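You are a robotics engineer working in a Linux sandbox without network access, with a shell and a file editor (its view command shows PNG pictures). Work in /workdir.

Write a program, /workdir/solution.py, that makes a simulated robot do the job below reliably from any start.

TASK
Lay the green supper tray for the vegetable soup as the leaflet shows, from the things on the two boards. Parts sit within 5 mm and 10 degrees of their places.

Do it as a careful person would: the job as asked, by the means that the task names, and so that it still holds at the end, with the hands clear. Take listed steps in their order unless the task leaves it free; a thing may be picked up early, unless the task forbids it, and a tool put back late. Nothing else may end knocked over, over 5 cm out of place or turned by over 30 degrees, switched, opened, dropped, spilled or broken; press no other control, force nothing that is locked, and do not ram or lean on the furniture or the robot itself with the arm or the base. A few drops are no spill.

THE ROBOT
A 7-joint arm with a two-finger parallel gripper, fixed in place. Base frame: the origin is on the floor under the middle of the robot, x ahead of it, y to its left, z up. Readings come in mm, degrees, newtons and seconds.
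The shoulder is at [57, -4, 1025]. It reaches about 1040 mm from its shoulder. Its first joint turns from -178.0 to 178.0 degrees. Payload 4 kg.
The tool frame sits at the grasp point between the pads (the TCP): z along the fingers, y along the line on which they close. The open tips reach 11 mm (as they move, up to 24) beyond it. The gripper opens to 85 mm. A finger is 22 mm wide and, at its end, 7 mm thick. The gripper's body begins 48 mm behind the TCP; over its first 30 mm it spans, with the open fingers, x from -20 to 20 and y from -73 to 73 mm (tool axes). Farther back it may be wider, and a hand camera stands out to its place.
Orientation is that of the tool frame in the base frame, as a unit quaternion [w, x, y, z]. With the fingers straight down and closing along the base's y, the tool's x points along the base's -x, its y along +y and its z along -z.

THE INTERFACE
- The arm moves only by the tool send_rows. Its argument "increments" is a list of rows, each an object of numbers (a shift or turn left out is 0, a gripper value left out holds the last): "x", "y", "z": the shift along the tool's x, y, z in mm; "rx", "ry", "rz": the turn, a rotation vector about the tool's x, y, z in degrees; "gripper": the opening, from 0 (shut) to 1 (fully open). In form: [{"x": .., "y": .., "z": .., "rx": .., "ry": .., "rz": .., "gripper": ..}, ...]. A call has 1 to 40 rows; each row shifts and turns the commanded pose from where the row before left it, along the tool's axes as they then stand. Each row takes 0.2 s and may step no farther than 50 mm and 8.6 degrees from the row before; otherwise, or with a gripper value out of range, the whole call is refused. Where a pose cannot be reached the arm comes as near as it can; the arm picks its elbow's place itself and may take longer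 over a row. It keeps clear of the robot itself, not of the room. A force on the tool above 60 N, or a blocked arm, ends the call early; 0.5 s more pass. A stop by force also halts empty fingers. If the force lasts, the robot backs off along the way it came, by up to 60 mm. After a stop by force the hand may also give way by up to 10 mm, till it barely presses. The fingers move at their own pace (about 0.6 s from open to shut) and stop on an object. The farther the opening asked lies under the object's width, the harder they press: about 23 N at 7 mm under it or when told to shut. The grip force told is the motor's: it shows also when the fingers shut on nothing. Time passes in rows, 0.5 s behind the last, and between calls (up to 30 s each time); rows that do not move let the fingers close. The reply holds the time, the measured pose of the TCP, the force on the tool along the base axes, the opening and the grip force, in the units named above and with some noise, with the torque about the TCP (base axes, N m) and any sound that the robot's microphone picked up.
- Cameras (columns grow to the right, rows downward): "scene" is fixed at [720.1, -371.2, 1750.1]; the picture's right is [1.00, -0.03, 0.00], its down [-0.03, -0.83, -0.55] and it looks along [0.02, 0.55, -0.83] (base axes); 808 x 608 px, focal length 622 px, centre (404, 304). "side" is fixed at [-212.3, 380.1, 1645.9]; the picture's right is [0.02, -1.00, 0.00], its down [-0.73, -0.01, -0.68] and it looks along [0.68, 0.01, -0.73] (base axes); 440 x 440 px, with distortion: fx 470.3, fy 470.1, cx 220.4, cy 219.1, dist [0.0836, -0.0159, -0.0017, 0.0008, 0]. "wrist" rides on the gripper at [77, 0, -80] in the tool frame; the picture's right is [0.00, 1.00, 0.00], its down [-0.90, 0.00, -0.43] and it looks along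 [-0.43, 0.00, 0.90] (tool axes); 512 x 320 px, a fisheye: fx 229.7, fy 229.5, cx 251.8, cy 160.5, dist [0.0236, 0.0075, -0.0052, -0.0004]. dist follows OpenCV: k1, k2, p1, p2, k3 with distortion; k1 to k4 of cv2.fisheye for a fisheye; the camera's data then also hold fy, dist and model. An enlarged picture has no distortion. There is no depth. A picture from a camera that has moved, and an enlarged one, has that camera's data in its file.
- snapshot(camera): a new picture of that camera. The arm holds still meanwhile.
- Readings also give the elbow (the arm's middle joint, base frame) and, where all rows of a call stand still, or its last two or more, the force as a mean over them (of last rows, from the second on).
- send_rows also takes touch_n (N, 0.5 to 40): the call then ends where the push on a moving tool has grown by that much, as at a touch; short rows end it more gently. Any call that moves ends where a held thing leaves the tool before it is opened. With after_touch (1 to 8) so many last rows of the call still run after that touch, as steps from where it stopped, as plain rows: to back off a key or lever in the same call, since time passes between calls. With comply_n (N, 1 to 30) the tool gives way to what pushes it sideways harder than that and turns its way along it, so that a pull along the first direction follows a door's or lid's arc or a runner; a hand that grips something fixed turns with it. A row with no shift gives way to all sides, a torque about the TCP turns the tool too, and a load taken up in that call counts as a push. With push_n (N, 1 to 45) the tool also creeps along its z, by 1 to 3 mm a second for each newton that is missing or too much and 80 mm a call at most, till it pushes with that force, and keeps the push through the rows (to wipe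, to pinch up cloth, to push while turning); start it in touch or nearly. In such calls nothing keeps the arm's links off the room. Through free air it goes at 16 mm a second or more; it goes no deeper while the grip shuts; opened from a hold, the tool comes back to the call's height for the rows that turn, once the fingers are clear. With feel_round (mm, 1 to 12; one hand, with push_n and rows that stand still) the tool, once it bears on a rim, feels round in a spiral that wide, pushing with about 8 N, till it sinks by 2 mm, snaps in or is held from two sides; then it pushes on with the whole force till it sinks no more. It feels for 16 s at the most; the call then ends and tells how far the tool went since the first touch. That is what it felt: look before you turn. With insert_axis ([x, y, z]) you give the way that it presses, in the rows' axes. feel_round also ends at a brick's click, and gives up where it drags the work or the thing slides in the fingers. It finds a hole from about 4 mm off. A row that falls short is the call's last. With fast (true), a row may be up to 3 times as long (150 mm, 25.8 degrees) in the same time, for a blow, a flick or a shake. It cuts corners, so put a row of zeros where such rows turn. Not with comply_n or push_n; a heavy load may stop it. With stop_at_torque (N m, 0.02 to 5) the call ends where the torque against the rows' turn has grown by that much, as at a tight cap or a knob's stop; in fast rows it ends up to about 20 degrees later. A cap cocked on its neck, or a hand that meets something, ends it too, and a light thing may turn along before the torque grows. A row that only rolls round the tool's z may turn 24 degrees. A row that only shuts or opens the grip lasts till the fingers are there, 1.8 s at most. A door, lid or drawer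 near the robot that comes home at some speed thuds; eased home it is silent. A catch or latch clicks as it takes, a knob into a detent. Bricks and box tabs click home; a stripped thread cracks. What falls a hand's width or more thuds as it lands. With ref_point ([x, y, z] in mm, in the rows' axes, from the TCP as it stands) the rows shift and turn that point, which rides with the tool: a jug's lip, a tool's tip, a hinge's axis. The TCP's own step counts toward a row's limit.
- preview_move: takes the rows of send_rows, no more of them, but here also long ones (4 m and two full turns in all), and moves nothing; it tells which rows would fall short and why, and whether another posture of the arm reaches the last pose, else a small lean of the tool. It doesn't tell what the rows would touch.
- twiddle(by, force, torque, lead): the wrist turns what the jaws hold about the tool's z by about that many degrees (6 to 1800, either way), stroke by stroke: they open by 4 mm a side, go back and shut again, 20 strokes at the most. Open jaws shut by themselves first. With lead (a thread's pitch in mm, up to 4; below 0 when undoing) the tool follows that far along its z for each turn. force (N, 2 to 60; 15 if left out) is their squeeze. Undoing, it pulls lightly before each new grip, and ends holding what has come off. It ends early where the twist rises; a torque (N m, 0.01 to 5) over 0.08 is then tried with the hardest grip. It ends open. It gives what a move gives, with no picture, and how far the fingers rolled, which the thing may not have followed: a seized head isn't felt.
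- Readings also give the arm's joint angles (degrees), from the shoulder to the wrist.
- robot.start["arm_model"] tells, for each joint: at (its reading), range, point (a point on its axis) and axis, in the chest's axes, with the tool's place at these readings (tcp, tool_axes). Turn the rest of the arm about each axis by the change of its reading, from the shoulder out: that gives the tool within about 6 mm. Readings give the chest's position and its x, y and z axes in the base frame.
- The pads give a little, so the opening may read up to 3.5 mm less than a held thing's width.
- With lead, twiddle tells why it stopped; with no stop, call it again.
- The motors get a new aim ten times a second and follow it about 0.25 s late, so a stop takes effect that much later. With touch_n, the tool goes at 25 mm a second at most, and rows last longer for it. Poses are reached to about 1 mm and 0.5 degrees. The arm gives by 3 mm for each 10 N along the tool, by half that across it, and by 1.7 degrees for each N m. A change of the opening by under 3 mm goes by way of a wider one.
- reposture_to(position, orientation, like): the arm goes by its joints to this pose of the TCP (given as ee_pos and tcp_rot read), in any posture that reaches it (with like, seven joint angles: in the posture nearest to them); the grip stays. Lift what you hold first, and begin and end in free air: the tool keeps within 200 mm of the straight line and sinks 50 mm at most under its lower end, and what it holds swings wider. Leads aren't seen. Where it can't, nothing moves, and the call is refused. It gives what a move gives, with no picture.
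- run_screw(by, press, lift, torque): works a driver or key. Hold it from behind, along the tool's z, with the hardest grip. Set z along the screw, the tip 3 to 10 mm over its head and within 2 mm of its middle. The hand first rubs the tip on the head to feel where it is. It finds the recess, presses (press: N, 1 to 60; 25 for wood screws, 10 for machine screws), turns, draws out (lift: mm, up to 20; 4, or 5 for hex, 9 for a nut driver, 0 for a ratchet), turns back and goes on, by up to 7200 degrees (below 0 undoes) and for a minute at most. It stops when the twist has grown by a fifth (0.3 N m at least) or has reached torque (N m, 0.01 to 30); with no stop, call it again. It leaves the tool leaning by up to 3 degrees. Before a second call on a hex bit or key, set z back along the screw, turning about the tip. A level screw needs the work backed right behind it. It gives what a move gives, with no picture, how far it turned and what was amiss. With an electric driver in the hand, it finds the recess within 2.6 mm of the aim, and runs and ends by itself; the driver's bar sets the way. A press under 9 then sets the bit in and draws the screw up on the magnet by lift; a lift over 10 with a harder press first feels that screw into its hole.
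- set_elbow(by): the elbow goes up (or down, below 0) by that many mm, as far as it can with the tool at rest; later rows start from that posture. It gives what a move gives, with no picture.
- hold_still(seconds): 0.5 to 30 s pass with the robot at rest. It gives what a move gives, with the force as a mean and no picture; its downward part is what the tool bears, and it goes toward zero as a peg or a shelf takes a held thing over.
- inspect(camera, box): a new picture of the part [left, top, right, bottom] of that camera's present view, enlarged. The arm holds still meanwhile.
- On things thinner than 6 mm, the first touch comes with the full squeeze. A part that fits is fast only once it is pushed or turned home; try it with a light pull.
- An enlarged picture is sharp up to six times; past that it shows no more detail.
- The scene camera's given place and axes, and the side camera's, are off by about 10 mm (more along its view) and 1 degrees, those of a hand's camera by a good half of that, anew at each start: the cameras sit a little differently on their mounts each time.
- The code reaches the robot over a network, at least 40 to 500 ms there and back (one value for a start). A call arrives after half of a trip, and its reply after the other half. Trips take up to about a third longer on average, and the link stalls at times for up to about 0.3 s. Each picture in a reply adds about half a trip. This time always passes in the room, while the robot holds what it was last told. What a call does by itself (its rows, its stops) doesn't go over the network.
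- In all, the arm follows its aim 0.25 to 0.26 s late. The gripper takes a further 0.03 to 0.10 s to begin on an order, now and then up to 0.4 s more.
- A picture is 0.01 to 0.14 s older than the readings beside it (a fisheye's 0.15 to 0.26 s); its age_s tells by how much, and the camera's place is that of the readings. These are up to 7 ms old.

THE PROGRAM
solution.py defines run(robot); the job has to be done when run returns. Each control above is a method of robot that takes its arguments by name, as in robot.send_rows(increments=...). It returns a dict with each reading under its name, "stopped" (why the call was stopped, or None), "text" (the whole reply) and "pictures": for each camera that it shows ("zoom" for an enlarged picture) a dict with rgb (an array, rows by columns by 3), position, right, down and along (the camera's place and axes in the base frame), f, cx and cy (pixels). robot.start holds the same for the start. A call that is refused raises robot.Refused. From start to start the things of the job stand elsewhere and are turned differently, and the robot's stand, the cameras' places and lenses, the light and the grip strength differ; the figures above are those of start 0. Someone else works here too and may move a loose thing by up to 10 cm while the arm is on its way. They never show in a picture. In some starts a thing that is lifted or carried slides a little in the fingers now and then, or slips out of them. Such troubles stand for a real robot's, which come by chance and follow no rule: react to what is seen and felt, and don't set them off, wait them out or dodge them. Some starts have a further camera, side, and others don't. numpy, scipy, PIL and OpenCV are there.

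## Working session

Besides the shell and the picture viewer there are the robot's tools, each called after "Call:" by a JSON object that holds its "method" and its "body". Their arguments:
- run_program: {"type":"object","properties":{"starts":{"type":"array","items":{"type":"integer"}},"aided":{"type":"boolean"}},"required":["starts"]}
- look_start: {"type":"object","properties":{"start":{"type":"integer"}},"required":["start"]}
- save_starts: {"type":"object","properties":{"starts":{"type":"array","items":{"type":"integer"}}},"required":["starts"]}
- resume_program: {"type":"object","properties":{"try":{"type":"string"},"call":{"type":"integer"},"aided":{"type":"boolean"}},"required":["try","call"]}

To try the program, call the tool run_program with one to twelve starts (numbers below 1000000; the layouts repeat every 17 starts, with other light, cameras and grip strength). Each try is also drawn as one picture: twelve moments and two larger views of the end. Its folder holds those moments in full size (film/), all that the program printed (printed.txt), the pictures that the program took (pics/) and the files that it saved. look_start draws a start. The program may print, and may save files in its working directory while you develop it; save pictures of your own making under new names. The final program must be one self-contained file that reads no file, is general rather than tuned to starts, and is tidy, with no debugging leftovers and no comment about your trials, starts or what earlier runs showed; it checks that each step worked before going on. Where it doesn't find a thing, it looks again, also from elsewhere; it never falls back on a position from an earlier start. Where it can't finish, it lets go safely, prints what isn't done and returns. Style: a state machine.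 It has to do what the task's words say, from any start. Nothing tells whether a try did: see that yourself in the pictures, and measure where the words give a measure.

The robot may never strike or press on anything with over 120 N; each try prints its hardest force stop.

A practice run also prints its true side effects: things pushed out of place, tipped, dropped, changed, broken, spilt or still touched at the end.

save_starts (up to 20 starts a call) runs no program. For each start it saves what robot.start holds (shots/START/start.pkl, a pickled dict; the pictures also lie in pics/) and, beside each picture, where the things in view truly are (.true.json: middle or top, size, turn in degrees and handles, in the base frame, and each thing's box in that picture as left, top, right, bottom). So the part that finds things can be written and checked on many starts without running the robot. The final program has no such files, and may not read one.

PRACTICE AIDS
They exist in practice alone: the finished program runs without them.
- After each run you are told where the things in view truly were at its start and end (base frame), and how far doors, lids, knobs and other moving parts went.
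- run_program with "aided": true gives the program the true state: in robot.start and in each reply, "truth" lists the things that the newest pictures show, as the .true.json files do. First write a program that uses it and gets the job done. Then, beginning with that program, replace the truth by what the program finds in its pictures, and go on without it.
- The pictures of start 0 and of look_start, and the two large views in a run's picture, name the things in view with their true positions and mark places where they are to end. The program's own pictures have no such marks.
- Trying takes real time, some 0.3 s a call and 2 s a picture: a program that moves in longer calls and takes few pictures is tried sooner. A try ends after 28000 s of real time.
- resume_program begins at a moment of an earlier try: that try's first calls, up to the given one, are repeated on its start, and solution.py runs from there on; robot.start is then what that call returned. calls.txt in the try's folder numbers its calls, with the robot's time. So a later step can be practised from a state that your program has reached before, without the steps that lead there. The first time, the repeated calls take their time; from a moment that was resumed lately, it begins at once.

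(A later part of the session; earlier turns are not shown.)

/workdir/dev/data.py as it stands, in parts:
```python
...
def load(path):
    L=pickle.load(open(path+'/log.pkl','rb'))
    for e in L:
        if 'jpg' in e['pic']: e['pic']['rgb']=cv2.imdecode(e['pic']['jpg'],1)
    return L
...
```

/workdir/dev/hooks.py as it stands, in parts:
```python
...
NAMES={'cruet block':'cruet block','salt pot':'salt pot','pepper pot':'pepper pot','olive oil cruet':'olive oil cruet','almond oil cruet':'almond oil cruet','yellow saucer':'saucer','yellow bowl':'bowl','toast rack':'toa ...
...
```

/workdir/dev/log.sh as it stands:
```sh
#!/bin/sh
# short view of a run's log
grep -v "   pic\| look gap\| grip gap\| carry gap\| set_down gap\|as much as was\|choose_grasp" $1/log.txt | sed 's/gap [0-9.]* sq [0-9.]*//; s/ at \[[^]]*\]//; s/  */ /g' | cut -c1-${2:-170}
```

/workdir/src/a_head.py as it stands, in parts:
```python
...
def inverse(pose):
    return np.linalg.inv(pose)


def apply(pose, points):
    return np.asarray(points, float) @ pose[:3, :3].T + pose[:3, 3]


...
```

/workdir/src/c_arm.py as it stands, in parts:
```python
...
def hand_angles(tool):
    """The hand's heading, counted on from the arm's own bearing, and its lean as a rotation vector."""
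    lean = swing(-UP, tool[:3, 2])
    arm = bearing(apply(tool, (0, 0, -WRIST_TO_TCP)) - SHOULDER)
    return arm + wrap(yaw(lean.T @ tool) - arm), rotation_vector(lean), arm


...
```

Call:
{"method": "run_program", "body": {"starts": [2], "aided": true}}

```text
start 2: the program ran to its end; ended at 1177 s after 527 calls; force stops 0; side effects: tray toast on the floor; picture: runs/013_start2/film.png
truly, at the start (base frame, mm): green supper tray middle [534.0, 337.0, 738.0], turned -47.0 degrees; cruet block middle [795.0, 137.0, 752.0], turned -48.0 degrees; olive oil cruet middle [683.0, 150.0, 797.0], turned -48.0 degrees; salt pot middle [631.0, 103.0, 769.0], turned -48.0 degrees; pepper pot middle [730.0, 98.0, 769.0], turned -48.0 degrees; almond oil cruet middle [678.0, 51.0, 797.0], turned -48.0 degrees; yellow saucer middle [251.0, 651.0, 749.0], turned -42.0 degrees; yellow bowl middle [361.0, 554.0, 766.0], turned -42.0 degrees; toast rack middle [288.0, 474.0, 754.0], turned 48.0 degrees; toast half middle [749.0, -44.0, 768.0], turned -48.0 degrees; toast half middle [776.0, -19.0, 768.0], turned -48.0 degrees; toast half middle [803.0, 5.0, 768.0], turned -48.0 degrees; yellow spoon middle [190.0, 560.0, 750.0], turned -42.0 degrees; beech board middle [760.0, 71.0, 742.0], turned -48.0 degrees
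truly, at the end (base frame, mm): green supper tray middle [534.0, 337.0, 738.0], turned -47.0 degrees; cruet block middle [583.0, 382.0, 747.0], turned 133.0 degrees; olive oil cruet middle [534.0, 436.0, 798.0], turned -80.0 degrees; salt pot middle [567.0, 399.0, 770.0], turned -20.0 degrees; pepper pot middle [600.0, 363.0, 770.0], turned -35.0 degrees; almond oil cruet middle [633.0, 329.0, 798.0], turned -80.0 degrees; yellow saucer middle [455.0, 378.0, 744.0], turned -122.0 degrees; yellow bowl middle [458.0, 379.0, 765.0], turned -74.0 degrees; toast rack middle [579.0, 244.0, 749.0], turned -46.0 degrees; toast half middle [208.0, -112.0, 5.0], turned 44.0 degrees; toast half middle [580.0, 243.0, 769.0], turned 134.0 degrees; toast half middle [598.0, 260.0, 769.0], turned 133.0 degrees; yellow spoon middle [190.0, 560.0, 750.0], turned -42.0 degrees; beech board middle [760.0, 71.0, 742.0], turned -48.0 degrees; bread plate middle [728.0, 468.0, 749.0], turned -45.0 degrees; bread slice middle [746.0, 473.0, 769.0]
olive oil cruet: it stops short of its place
far toast: it slipped out of the fingers
far toast: it stops short of its place
far toast: it stops short of its place
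near toast: it slipped out of the fingers
near toast: the hand cannot get at it
near toast: the hand cannot get at it
near toast: the hand cannot get at it
near toast: the hand cannot get at it
near toast: the hand cannot get at it
near toast: the hand cannot get at it
Not done: near toast, spoon.
t 1177.2 cpu 267 relaid ['saucer']
```

```bash
cd /workdir; sh dev/log.sh runs/013_start2 | awk '$1>330' | grep -v "release\|search .*NOTGOOD" | cut -c1-150 | head -130
```

```text
 330.1 track olive oil cruet n1 0.78/0.55/1.0 lean 0 moved 0.1 ERR [ 0.1 -0.4 -0.1] tilt 0/0 0.7s
 345.9 track olive oil cruet n1 0.72/0.60/0.8 lean 0 moved 0.7 ERR [ 0.2 -0.5 -0.5] tilt 0/0 0.9s
 358.4 track olive oil cruet n1 0.70/0.66/0.8 lean 0 moved 0.3 ERR [ 0.1 0.2 -0.7] tilt 0/0 0.7s
 366.2 track olive oil cruet n1 0.75/0.67/0.7 lean 1 moved 0.7 ERR [ 0.2 0.5 -0.9] tilt 1/0 0.9s
 366.2 SETBACK it stops short of its place
 366.2 olive oil cruet recover 
 371.5 track olive oil cruet n1 0.71/0.66/0.8 lean 1 moved 0.3 ERR [-0.6 -0. -0.9] tilt 1/1 0.9s
 391.6 track olive oil cruet n1 0.76/0.74/1.0 lean 0 moved 0.8 ERR [ 0.3 -0.3 -1.4] tilt 0/0 0.7s
 391.6 olive oil cruet next_step misplaced [0.8 0. ] ERR [ 0.3 -0.3 -1.4] tilt 0/0
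 398.1 track almond oil cruet n1 0.80/0.76/1.0 lean 0 moved 0.2 ERR [-0.1 -0.7 -0.1] tilt 0/0 0.7s
 398.1 almond oil cruet reach score 34.8 pick 15 [-0. -0. 0.] place -17
 407.1 track almond oil cruet n1 0.72/0.82/1.0 lean 0 moved 0.4 ERR [-0.2 -0.3 -0.1] tilt 0/0 0.7s
 425.8 track almond oil cruet n1 0.79/0.81/0.8 lean 0 moved 0.5 ERR [0.5 0. 0.3] tilt 0/0 0.8s
 437.6 track almond oil cruet n1 0.80/0.79/0.8 lean 0 moved 0.3 ERR [-0.3 -0.6 -0.7] tilt 0/0 0.8s
 457.3 track almond oil cruet n1 0.79/0.76/1.0 lean 0 moved 0.3 ERR [ 0. -0.7 -1.4] tilt 0/0 0.6s
 457.3 almond oil cruet next_step misplaced [0.3 0. ] ERR [ 0. -0.7 -1.4] tilt 0/0
 464.3 track saucer n1 0.81/0.93/1.0 lean 0 moved 0.4 ERR [ 0.3 -0.1 -0.1] tilt 0/0 0.7s
 464.3 saucer reach score 24.8 pick 165 [ 39. -10. 0.] place 88
 476.6 track saucer n1 0.85/0.91/0.8 lean 0 moved 0.6 ERR [-0.1 -0.5 -0.1] tilt 0/0 0.5s
 493.3 track saucer n1 0.92/0.94/0.8 lean 18 moved 0.3 ERR [ 0.3 0.2 -1.1] tilt 18/18 0.7s
 505.9 track saucer n1 0.94/0.74/0.8 lean 18 moved 1.7 ERR [ 0.8 -0.5 -0.7] tilt 18/19 0.9s
 529.5 reposture [44. 19. -0. 94. 1. 56. -5.]
 533.3 track saucer n1 0.95/0.88/1.0 lean 0 moved 3.9 ERR [ 0.5 -0.5 -0.9] tilt 0/0 0.5s
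 533.3 saucer reach score 31.8 pick 13 [49. 11. 0.] place 13
 541.4 track saucer n1 0.78/0.75/0.8 lean 0 moved 2.1 ERR [-0.7 1.3 -0.9] tilt 0/0 0.4s
 557.8 track saucer n1 0.92/0.67/0.7 lean 8 moved 1.1 ERR [ 0.7 0.1 -0.2] tilt 8/9 0.7s
 565.7 track saucer n1 0.92/0.60/0.7 lean 8 moved 0.9 ERR [ 0.2 0.2 -0.7] tilt 8/9 0.8s
 565.7 track tray n1 0.00/0.00/0.0 NOTGOOD lean 0 moved 0.4 ERR [ 0.6 -0.6 -0.1] tilt 0/0 yaw 0.6 0.5s
 589.4 track saucer n1 0.94/0.88/1.0 lean 0 moved 2.1 ERR [ 0.1 0.1 -0.9] tilt 0/0 0.6s
 589.4 saucer next_step misplaced [2.1 0. ] ERR [ 0.1 0.1 -0.9] tilt 0/0
 594.1 track bowl n1 0.92/0.85/1.0 lean 0 moved 0.2 ERR [ 0.1 -0.7 -0.1] tilt 0/0 0.4s
 594.1 bowl reach score 35.6 pick 60 [4. 8. 0.] place 28
 601.9 track bowl n1 0.87/0.78/0.8 lean 0 moved 0.1 ERR [ 0.3 -0.6 -0.1] tilt 0/0 0.6s
 618.3 track bowl n1 0.88/0.80/0.7 lean 1 moved 1.8 ERR [-1.2 -0.2 -1.3] tilt 1/0 0.8s
 628.3 track bowl n1 0.88/0.76/0.7 lean 0 moved 0.3 ERR [-0.5 0.8 -1.4] tilt 0/1 0.5s
 641.2 track bowl n1 0.88/0.82/1.0 lean 0 moved 2.6 ERR [-0.3 -0.6 -0.4] tilt 0/0 0.4s
 641.2 bowl next_step misplaced [2.6 0. ] ERR [-0.3 -0.6 -0.4] tilt 0/0
 645.7 track toast rack n1 0.66/0.92/1.0 lean 0 moved 0.1 ERR [ 0.5 -0.8 0.4] tilt 0/0 yaw -0.1 0.4s
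 645.7 search toast rack n1 0.66/0.92/1.0 lean 0 ERR [ 0.5 -0.8 0.4] tilt 0/0 yaw -0.1 1.5s
 645.7 toast rack reach score 33.3 pick 138 [7. 7. 0.] place 43
 655.0 track toast rack n1 0.66/0.83/1.0 lean 0 moved 0.1 ERR [ 0.6 -0.8 0.4] tilt 0/0 yaw -0.2 0.4s
 655.0 search toast rack n1 0.66/0.90/1.0 lean 0 ERR [ 0.6 -0.8 0.4] tilt 0/0 yaw -0.3 1.3s
 670.0 track toast rack n1 0.67/0.89/0.9 lean 0 moved 0.8 ERR [ 0.6 -0.3 -0.9] tilt 0/0 yaw -0.1 0.4s
 682.7 track toast rack n1 0.71/0.72/0.9 lean 1 moved 0.6 ERR [-0.2 -0.7 -1.4] tilt 1/1 yaw 0.0 0.5s
 700.4 track toast rack n1 0.63/0.71/1.0 lean 0 moved 1.3 ERR [ 0.3 -0. -0.4] tilt 0/0 yaw -0.5 0.3s
 700.4 search toast rack n1 0.64/0.73/1.0 lean 0 ERR [ 0.3 -0. -0.4] tilt 0/0 yaw -0.5 1.2s
 700.4 toast rack next_step misplaced [1.4 0.4] ERR [ 0.3 -0. -0.4] tilt 0/0 yaw -0.5
 707.0 track far toast n1 0.88/0.77/1.0 lean 0 moved 0.6 ERR [-0.3 -0.6 -0.1] tilt 0/0 yaw 0.0 0.3s
 707.0 far toast reach score 24.9 pick -48 [-15. -13. 0.] place 134
 713.7 track far toast n1 0.78/0.81/1.0 lean 0 moved 0.3 ERR [ 0.1 -0.5 -0.1] tilt 0/0 yaw -0.1 0.3s
 729.8 track far toast n1 0.86/0.81/0.5 lean 0 moved 1.5 ERR [ 0.2 0.3 -1.8] tilt 0/0 yaw 0.3 0.2s
 736.7 !! stopped in row 29: the held thing left the tool; the commanded pose is [] [685.7, 152.7, 873.8] [-0.1, -0.1, 0.8]
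 736.7 SETBACK it slipped out of the fingers
 736.7 far toast recover 
 759.0 search far toast n3 0.64/0.87/3.0 lean 1 ERR [ 0.2 -0. -2.8] tilt 1/0 yaw -0.3 7.3s
 782.7 track far toast n3 0.64/0.88/3.0 lean 0 moved 0.5 ERR [-0.1 -0.1 -2.4] tilt 0/0 yaw -0.4 1.2s
 782.7 far toast reach score 32.8 pick 19 [-0. -0. 0.] place -46
 790.8 track far toast n1 0.80/0.84/1.0 lean 0 moved 0.6 ERR [ 0.3 0.2 -0.1] tilt 0/0 yaw -0.5 0.3s
 803.6 track far toast n1 0.78/0.72/0.6 lean 0 moved 1.8 ERR [ 0.1 -0.2 -2. ] tilt 0/0 yaw -0.5 0.3s
 813.9 track far toast n1 0.80/0.76/0.6 lean 4 moved 1.2 ERR [ 1. -0.8 3.8] tilt 4/3 yaw -0.4 0.4s
 823.6 track far toast n1 0.79/0.66/0.5 lean 4 moved 2.4 ERR [ 0. -1.9 6.1] tilt 4/3 yaw -0.2 0.4s
 823.6 SETBACK it stops short of its place
 823.6 far toast recover 
 833.0 track far toast n1 0.82/0.75/0.6 lean 4 moved 1.1 ERR [ 0.1 -1.6 5. ] tilt 4/3 yaw -0.3 0.3s
 841.5 track far toast n1 0.75/0.71/0.6 lean 4 moved 0.7 ERR [ 0.6 -2. 5.6] tilt 4/3 yaw -0.3 0.3s
 841.5 SETBACK it stops short of its place
 841.5 far toast recover 
 844.1 far toast put_back 
 861.5 track far toast n1 0.77/0.87/1.0 lean 0 moved 2.5 ERR [ 0.7 -0.5 -1.2] tilt 0/0 yaw -0.4 0.3s
 861.5 far toast reach score 31.9 pick 19 [ 3. -10. 0.] place 134
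 867.2 track far toast n1 0.85/0.83/1.0 lean 0 moved 0.0 ERR [ 0.7 -0.4 -1.2] tilt 0/0 yaw -0.3 0.3s
 883.5 track far toast n1 0.78/0.67/0.6 lean 0 moved 1.1 ERR [ 0.3 -0.4 -2.5] tilt 0/0 yaw -0.5 0.3s
 896.1 track far toast n1 0.89/0.79/0.6 lean 0 moved 0.2 ERR [ 0.4 0.5 -2. ] tilt 0/0 yaw -0.5 0.3s
 917.9 track far toast n1 0.94/0.67/0.8 lean 0 moved 1.6 ERR [ 0.9 -0.6 -0.9] tilt 0/0 yaw -0.5 0.2s
 917.9 far toast next_step misplaced [1.6 0. ] ERR [ 0.9 -0.6 -0.9] tilt 0/0 yaw -0.5
 923.3 track middle toast n1 0.89/0.78/1.0 lean 0 moved 0.2 ERR [ 0.2 -0.5 -0.1] tilt 0/0 yaw 0.0 0.3s
 923.3 middle toast reach score 15.5 pick -48 [-11. -10. 0.] place 134
 930.1 track middle toast n1 0.82/0.80/1.0 lean 0 moved 0.5 ERR [ 0.5 -0.8 -0.1] tilt 0/0 yaw -0.0 0.2s
 945.8 track middle toast n1 0.82/0.83/0.5 lean 0 moved 1.0 ERR [ 0.5 -0.1 -1.5] tilt 0/0 yaw -0.2 0.3s
 962.9 track middle toast n1 0.87/0.77/0.5 lean 4 moved 0.8 ERR [ 0.7 -0.3 -2. ] tilt 4/4 yaw 0.4 0.3s
 982.1 track middle toast n1 0.93/0.68/1.0 lean 0 moved 1.4 ERR [ 0.4 -0.4 -0.9] tilt 0/0 yaw -0.4 0.3s
 982.1 middle toast next_step misplaced [1.4 0. ] ERR [ 0.4 -0.4 -0.9] tilt 0/0 yaw -0.4
 987.5 track near toast n1 0.86/0.75/1.0 lean 0 moved 0.7 ERR [ 0.7 0.5 -0.1] tilt 0/0 yaw 0.1 0.3s
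 987.5 near toast reach score 21.0 pick -48 [-19. -17. 0.] place 134
 994.4 track near toast n1 0.84/0.79/1.0 lean 0 moved 0.3 ERR [ 0.6 0.2 -0.1] tilt 0/0 yaw 0.0 0.3s
1010.3 track near toast n1 0.84/0.80/0.5 lean 0 moved 0.5 ERR [ 0.3 -0.7 -0.6] tilt 0/0 yaw 0.2 0.2s
1016.2 !! stopped in row 24: the held thing left the tool; the commanded pose is ['heard: thud'] [683.7, 50.4, 905.0] [1.0, 0.9, -0.2]
1016.2 SETBACK it slipped out of the fingers
1016.2 near toast recover 
1105.1 search near toast n3 0.44/0.70/1.6 lean 1 ERR [ 2.1 -6.7 22.8] tilt 1/0 yaw -1.6 1.9s
1143.9 track near toast n3 0.61/0.73/2.2 lean 4 moved 21.1 ERR [ 1.6 -5.4 1.8] tilt 4/0 yaw -0.8 0.9s
1143.9 DOUBT toast rack
1143.9 track toast rack n3 0.61/0.57/1.8 lean 0 moved 1.2 ERR [ 0.3 -0.7 -0.4] tilt 0/0 yaw -0.4 0.6s
1143.9 SETBACK the hand cannot get at it
1143.9 near toast recover 
1156.8 track near toast n1 0.79/0.77/0.7 lean 4 moved 0.7 ERR [ 1.3 -4.7 1.8] tilt 4/0 yaw -0.5 0.4s
1156.8 SETBACK the hand cannot get at it
1156.8 near toast recover 
1160.8 track near toast n1 0.78/0.77/0.7 lean 4 moved 0.4 ERR [ 1.7 -4.7 1.8] tilt 4/0 yaw -0.5 0.3s
1160.8 SETBACK the hand cannot get at it
1160.8 near toast recover 
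1165.3 track near toast n1 0.78/0.77/0.7 lean 4 moved 0.0 ERR [ 1.7 -4.8 1.8] tilt 4/0 yaw -0.5 0.4s
1165.3 SETBACK the hand cannot get at it
1165.3 near toast recover 
1169.8 track near toast n1 0.78/0.78/0.7 lean 4 moved 0.0 ERR [ 1.7 -4.8 1.8] tilt 4/0 yaw -0.5 0.3s
1169.8 SETBACK the hand cannot get at it
1169.8 near toast recover 
1174.0 track near toast n1 0.78/0.78/0.7 lean 4 moved 0.0 ERR [ 1.7 -4.8 1.8] tilt 4/0 yaw -0.5 0.3s
1174.0 SETBACK the hand cannot get at it
1174.0 near toast give_up 
1174.0 near toast withdraw 
1177.2 FINAL [('cruet ', 0.6, 0.2), ('salt p', 0.4, 0.0), ('pepper', 1.7, 0.0), ('olive ', 0.8, 0.0), ('almond', 0.3, 0.0), ('saucer', 2.1, 0.0), ('bo
```

View /workdir/runs/013_start2/film.png

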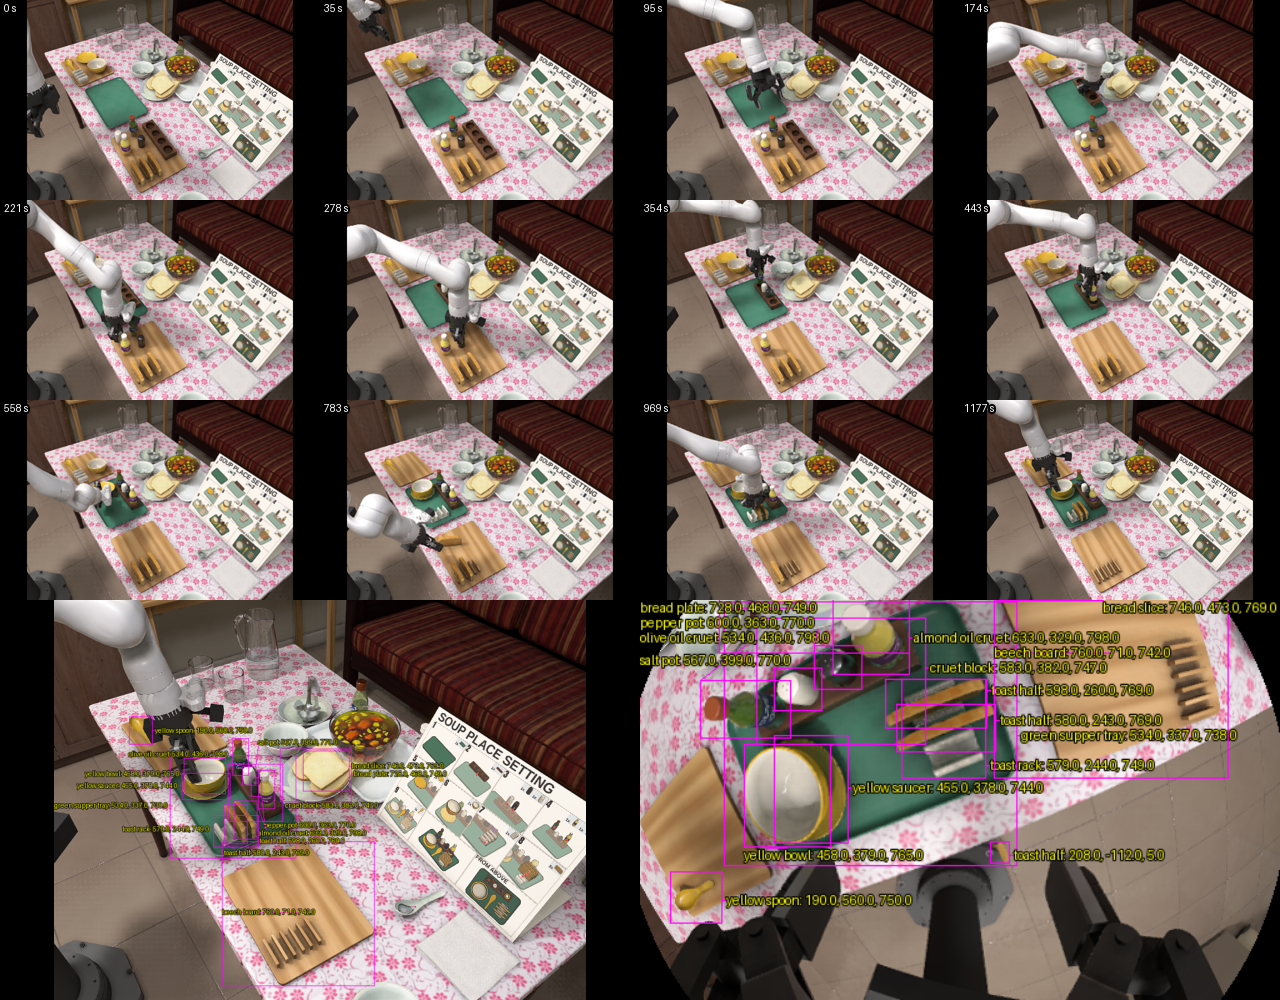

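```bash
cd /workdir; cat > dev/tr.py <<'EOF'
from dev.lib import *
T=pickle.load(open(sys.argv[1]+'/trace.pkl','rb'))
for t,st,tool,gap,sq,F,j,truth in T:
    if any(float(a)<=t<=float(b) for a,b in zip(sys.argv[2::2],sys.argv[3::2])):
        x=''
        if truth:
            q=min([q for q in truth if q['name'] in NAMES or 'toast half' in q['name']],key=lambda q:np.linalg.norm(tool[:3,3]-q['centre'])); x=f"{q['name']} {q['centre']} in hand {apply(inverse(tool),q['centre']).round(1)} tilt {q['tilt']}"
        print(t,st,tool[:3,3].round(1),round(hand_angles(tool)[0]),'gap',gap,'sq',sq,F,x)
EOF
python -m dev.tr runs/013_start2 725 745 800 824 1005 1020; grep -n "736.7\|729.8\|1016.2\|1010.3" runs/013_start2/calls.txt
```

```text
726.5 far toast reach [798.3   8.3 807.8] -48 gap 21.3 sq 0.0 [ 1.  -0.3 -0.6] toast half [803.0, 5.0, 768.0] in hand [-8.2 -1.4 39.3] tilt 0
727.8 far toast grip [798.5   9.1 808.6] -48 gap 11.4 sq 11.5 [-0.1  0.1  0.4] toast half [802.0, 5.0, 768.0] in hand [-8.8  0.2 40. ] tilt 0
729.8 far toast grip [798.9   8.7 840.4] -48 gap 11.4 sq 11.6 [ 0.2 -0.1  0.2] toast half [803.0, 4.0, 800.0] in hand [-7.9  0.1 40.1] tilt 0
736.7 far toast carry [685.7 152.7 873.8] 57 gap 7.0 sq 0.0 [-0.1 -0.1  0.8] toast half [685.0, 90.0, 768.0] in hand [-54.7  39.5 102.9] tilt 0
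739.0 far toast recover [685.5 153.8 913. ] 57 gap 7.0 sq 0.0 [-0.1 -0.1  0.3] toast half [685.0, 90.0, 768.0] in hand [-55.7  42.4 142.1] tilt 0
740.4 far toast look [685.7 153.1 912.7] 57 gap 85.1 sq 0.1 [-0.2 -0.4 -0.1] toast half [685.0, 90.0, 768.0] in hand [-55.2  41.8 141.9] tilt 0
744.5 far toast look [743.7   5.4 944.2] 1 gap 85.1 sq 0.0 [ 0.3  0.2 -0.5] toast half [776.0, -19.0, 768.0] in hand [ -2.9  23.5 179.2] tilt 0
800.5 far toast reach [685.4  90.2 805.3] 19 gap 21.7 sq 0.1 [-0.1  0.8 -0.2] toast half [685.0, 90.0, 768.0] in hand [-0.5 -0.1 37.3] tilt 0
801.6 far toast grip [685.4  90.2 805.2] 19 gap 11.2 sq 8.6 [-0.7  0.4 -0.7] toast half [685.0, 90.0, 768.0] in hand [-0.5 -0.1 37.2] tilt 0
803.6 far toast grip [685.7  91.3 837. ] 19 gap 11.2 sq 8.4 [0.1 0.9 0.8] toast half [685.0, 91.0, 800.0] in hand [-0.8 -0.1 37. ] tilt 0
809.6 far toast carry [595.  258.4 850.8] -46 gap 11.2 sq 8.7 [ 0.1  0.1 -0.4] toast half [596.0, 261.0, 808.0] in hand [-1.3  0.1 42.9] tilt 2
811.0 far toast carry [596.1 258.1 849.2] -46 gap 11.2 sq 8.6 [-0.5 -0.5  0. ] toast half [597.0, 260.0, 806.0] in hand [-1.1  1.  43.2] tilt 3
812.5 far toast carry [596.2 257.2 849.8] -46 gap 11.2 sq 8.3 [-0.7 -0.3 -0.6] toast half [597.0, 260.0, 807.0] in hand [-1.8  0.3 42.9] tilt 3
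813.9 far toast carry [595.  259.1 849. ] -46 gap 11.2 sq 8.6 [-1.1  0.3 -0.3] toast half [596.0, 261.0, 806.0] in hand [-1.   0.8 43. ] tilt 3
816.0 far toast set_down [595.1 258.5 851.3] -46 gap 10.6 sq 8.8 [ 0.   0.  -0.7] toast half [596.0, 261.0, 808.0] in hand [-1.   0.7 43.4] tilt 3
817.5 far toast set_down [595.  258.5 851.1] -46 gap 10.6 sq 8.0 [-0.6  0.9 -0.2] toast half [596.0, 261.0, 808.0] in hand [-0.9  0.6 43.2] tilt 3
819.0 far toast set_down [595.5 258.7 850.9] -46 gap 10.6 sq 8.2 [ 0.7  0.3 -0.1] toast half [597.0, 261.0, 808.0] in hand [-0.7  0.6 43. ] tilt 4
822.2 far toast set_down [596.5 258.4 812.2] -46 gap 10.6 sq 8.5 [-1.1  1.4  1.3] toast half [598.0, 261.0, 769.0] in hand [-0.9  0.4 43.3] tilt 4
823.6 far toast set_down [597.1 257.9 812. ] -46 gap 11.1 sq 8.9 [-0.1  1.1  0.6] toast half [599.0, 261.0, 769.0] in hand [-1.  -0.2 43.1] tilt 3
1007.1 near toast reach [743.4 -36.9 809.6] -48 gap 20.9 sq 0.1 [ 0.6 -0.9  0.2] toast half [749.0, -44.0, 768.0] in hand [-9.5  0.6 41.5] tilt 0
1008.2 near toast grip [743.4 -37.  809.6] -48 gap 10.5 sq 12.1 [ 0.2  0.5 -0.5] toast half [749.0, -44.0, 768.0] in hand [-9.5  0.5 41.5] tilt 0
1010.3 near toast grip [742.8 -36.6 840.9] -48 gap 10.5 sq 12.2 [ 0.2 -0.9  0.4] toast half [749.0, -43.0, 800.0] in hand [-9.3 -0.3 40.8] tilt 0
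1016.2 near toast carry [683.7  50.4 905. ] 14 gap 7.5 sq 0.0 [ 1.   0.9 -0.2] toast half [580.0, 243.0, 769.0] in hand [ -64.4 -225.4  106.7] tilt 0
1018.7 near toast recover [683.4  51.7 946.1] 14 gap 7.5 sq 0.0 [-0.4 -0.3  0.6] toast half [580.0, 243.0, 769.0] in hand [ -67.8 -228.9  147.2] tilt 0
341:341 729.8 s send_rows
343:343 736.7 s send_rows
481:481 1010.3 s send_rows
483:483 1016.2 s send_rows
```

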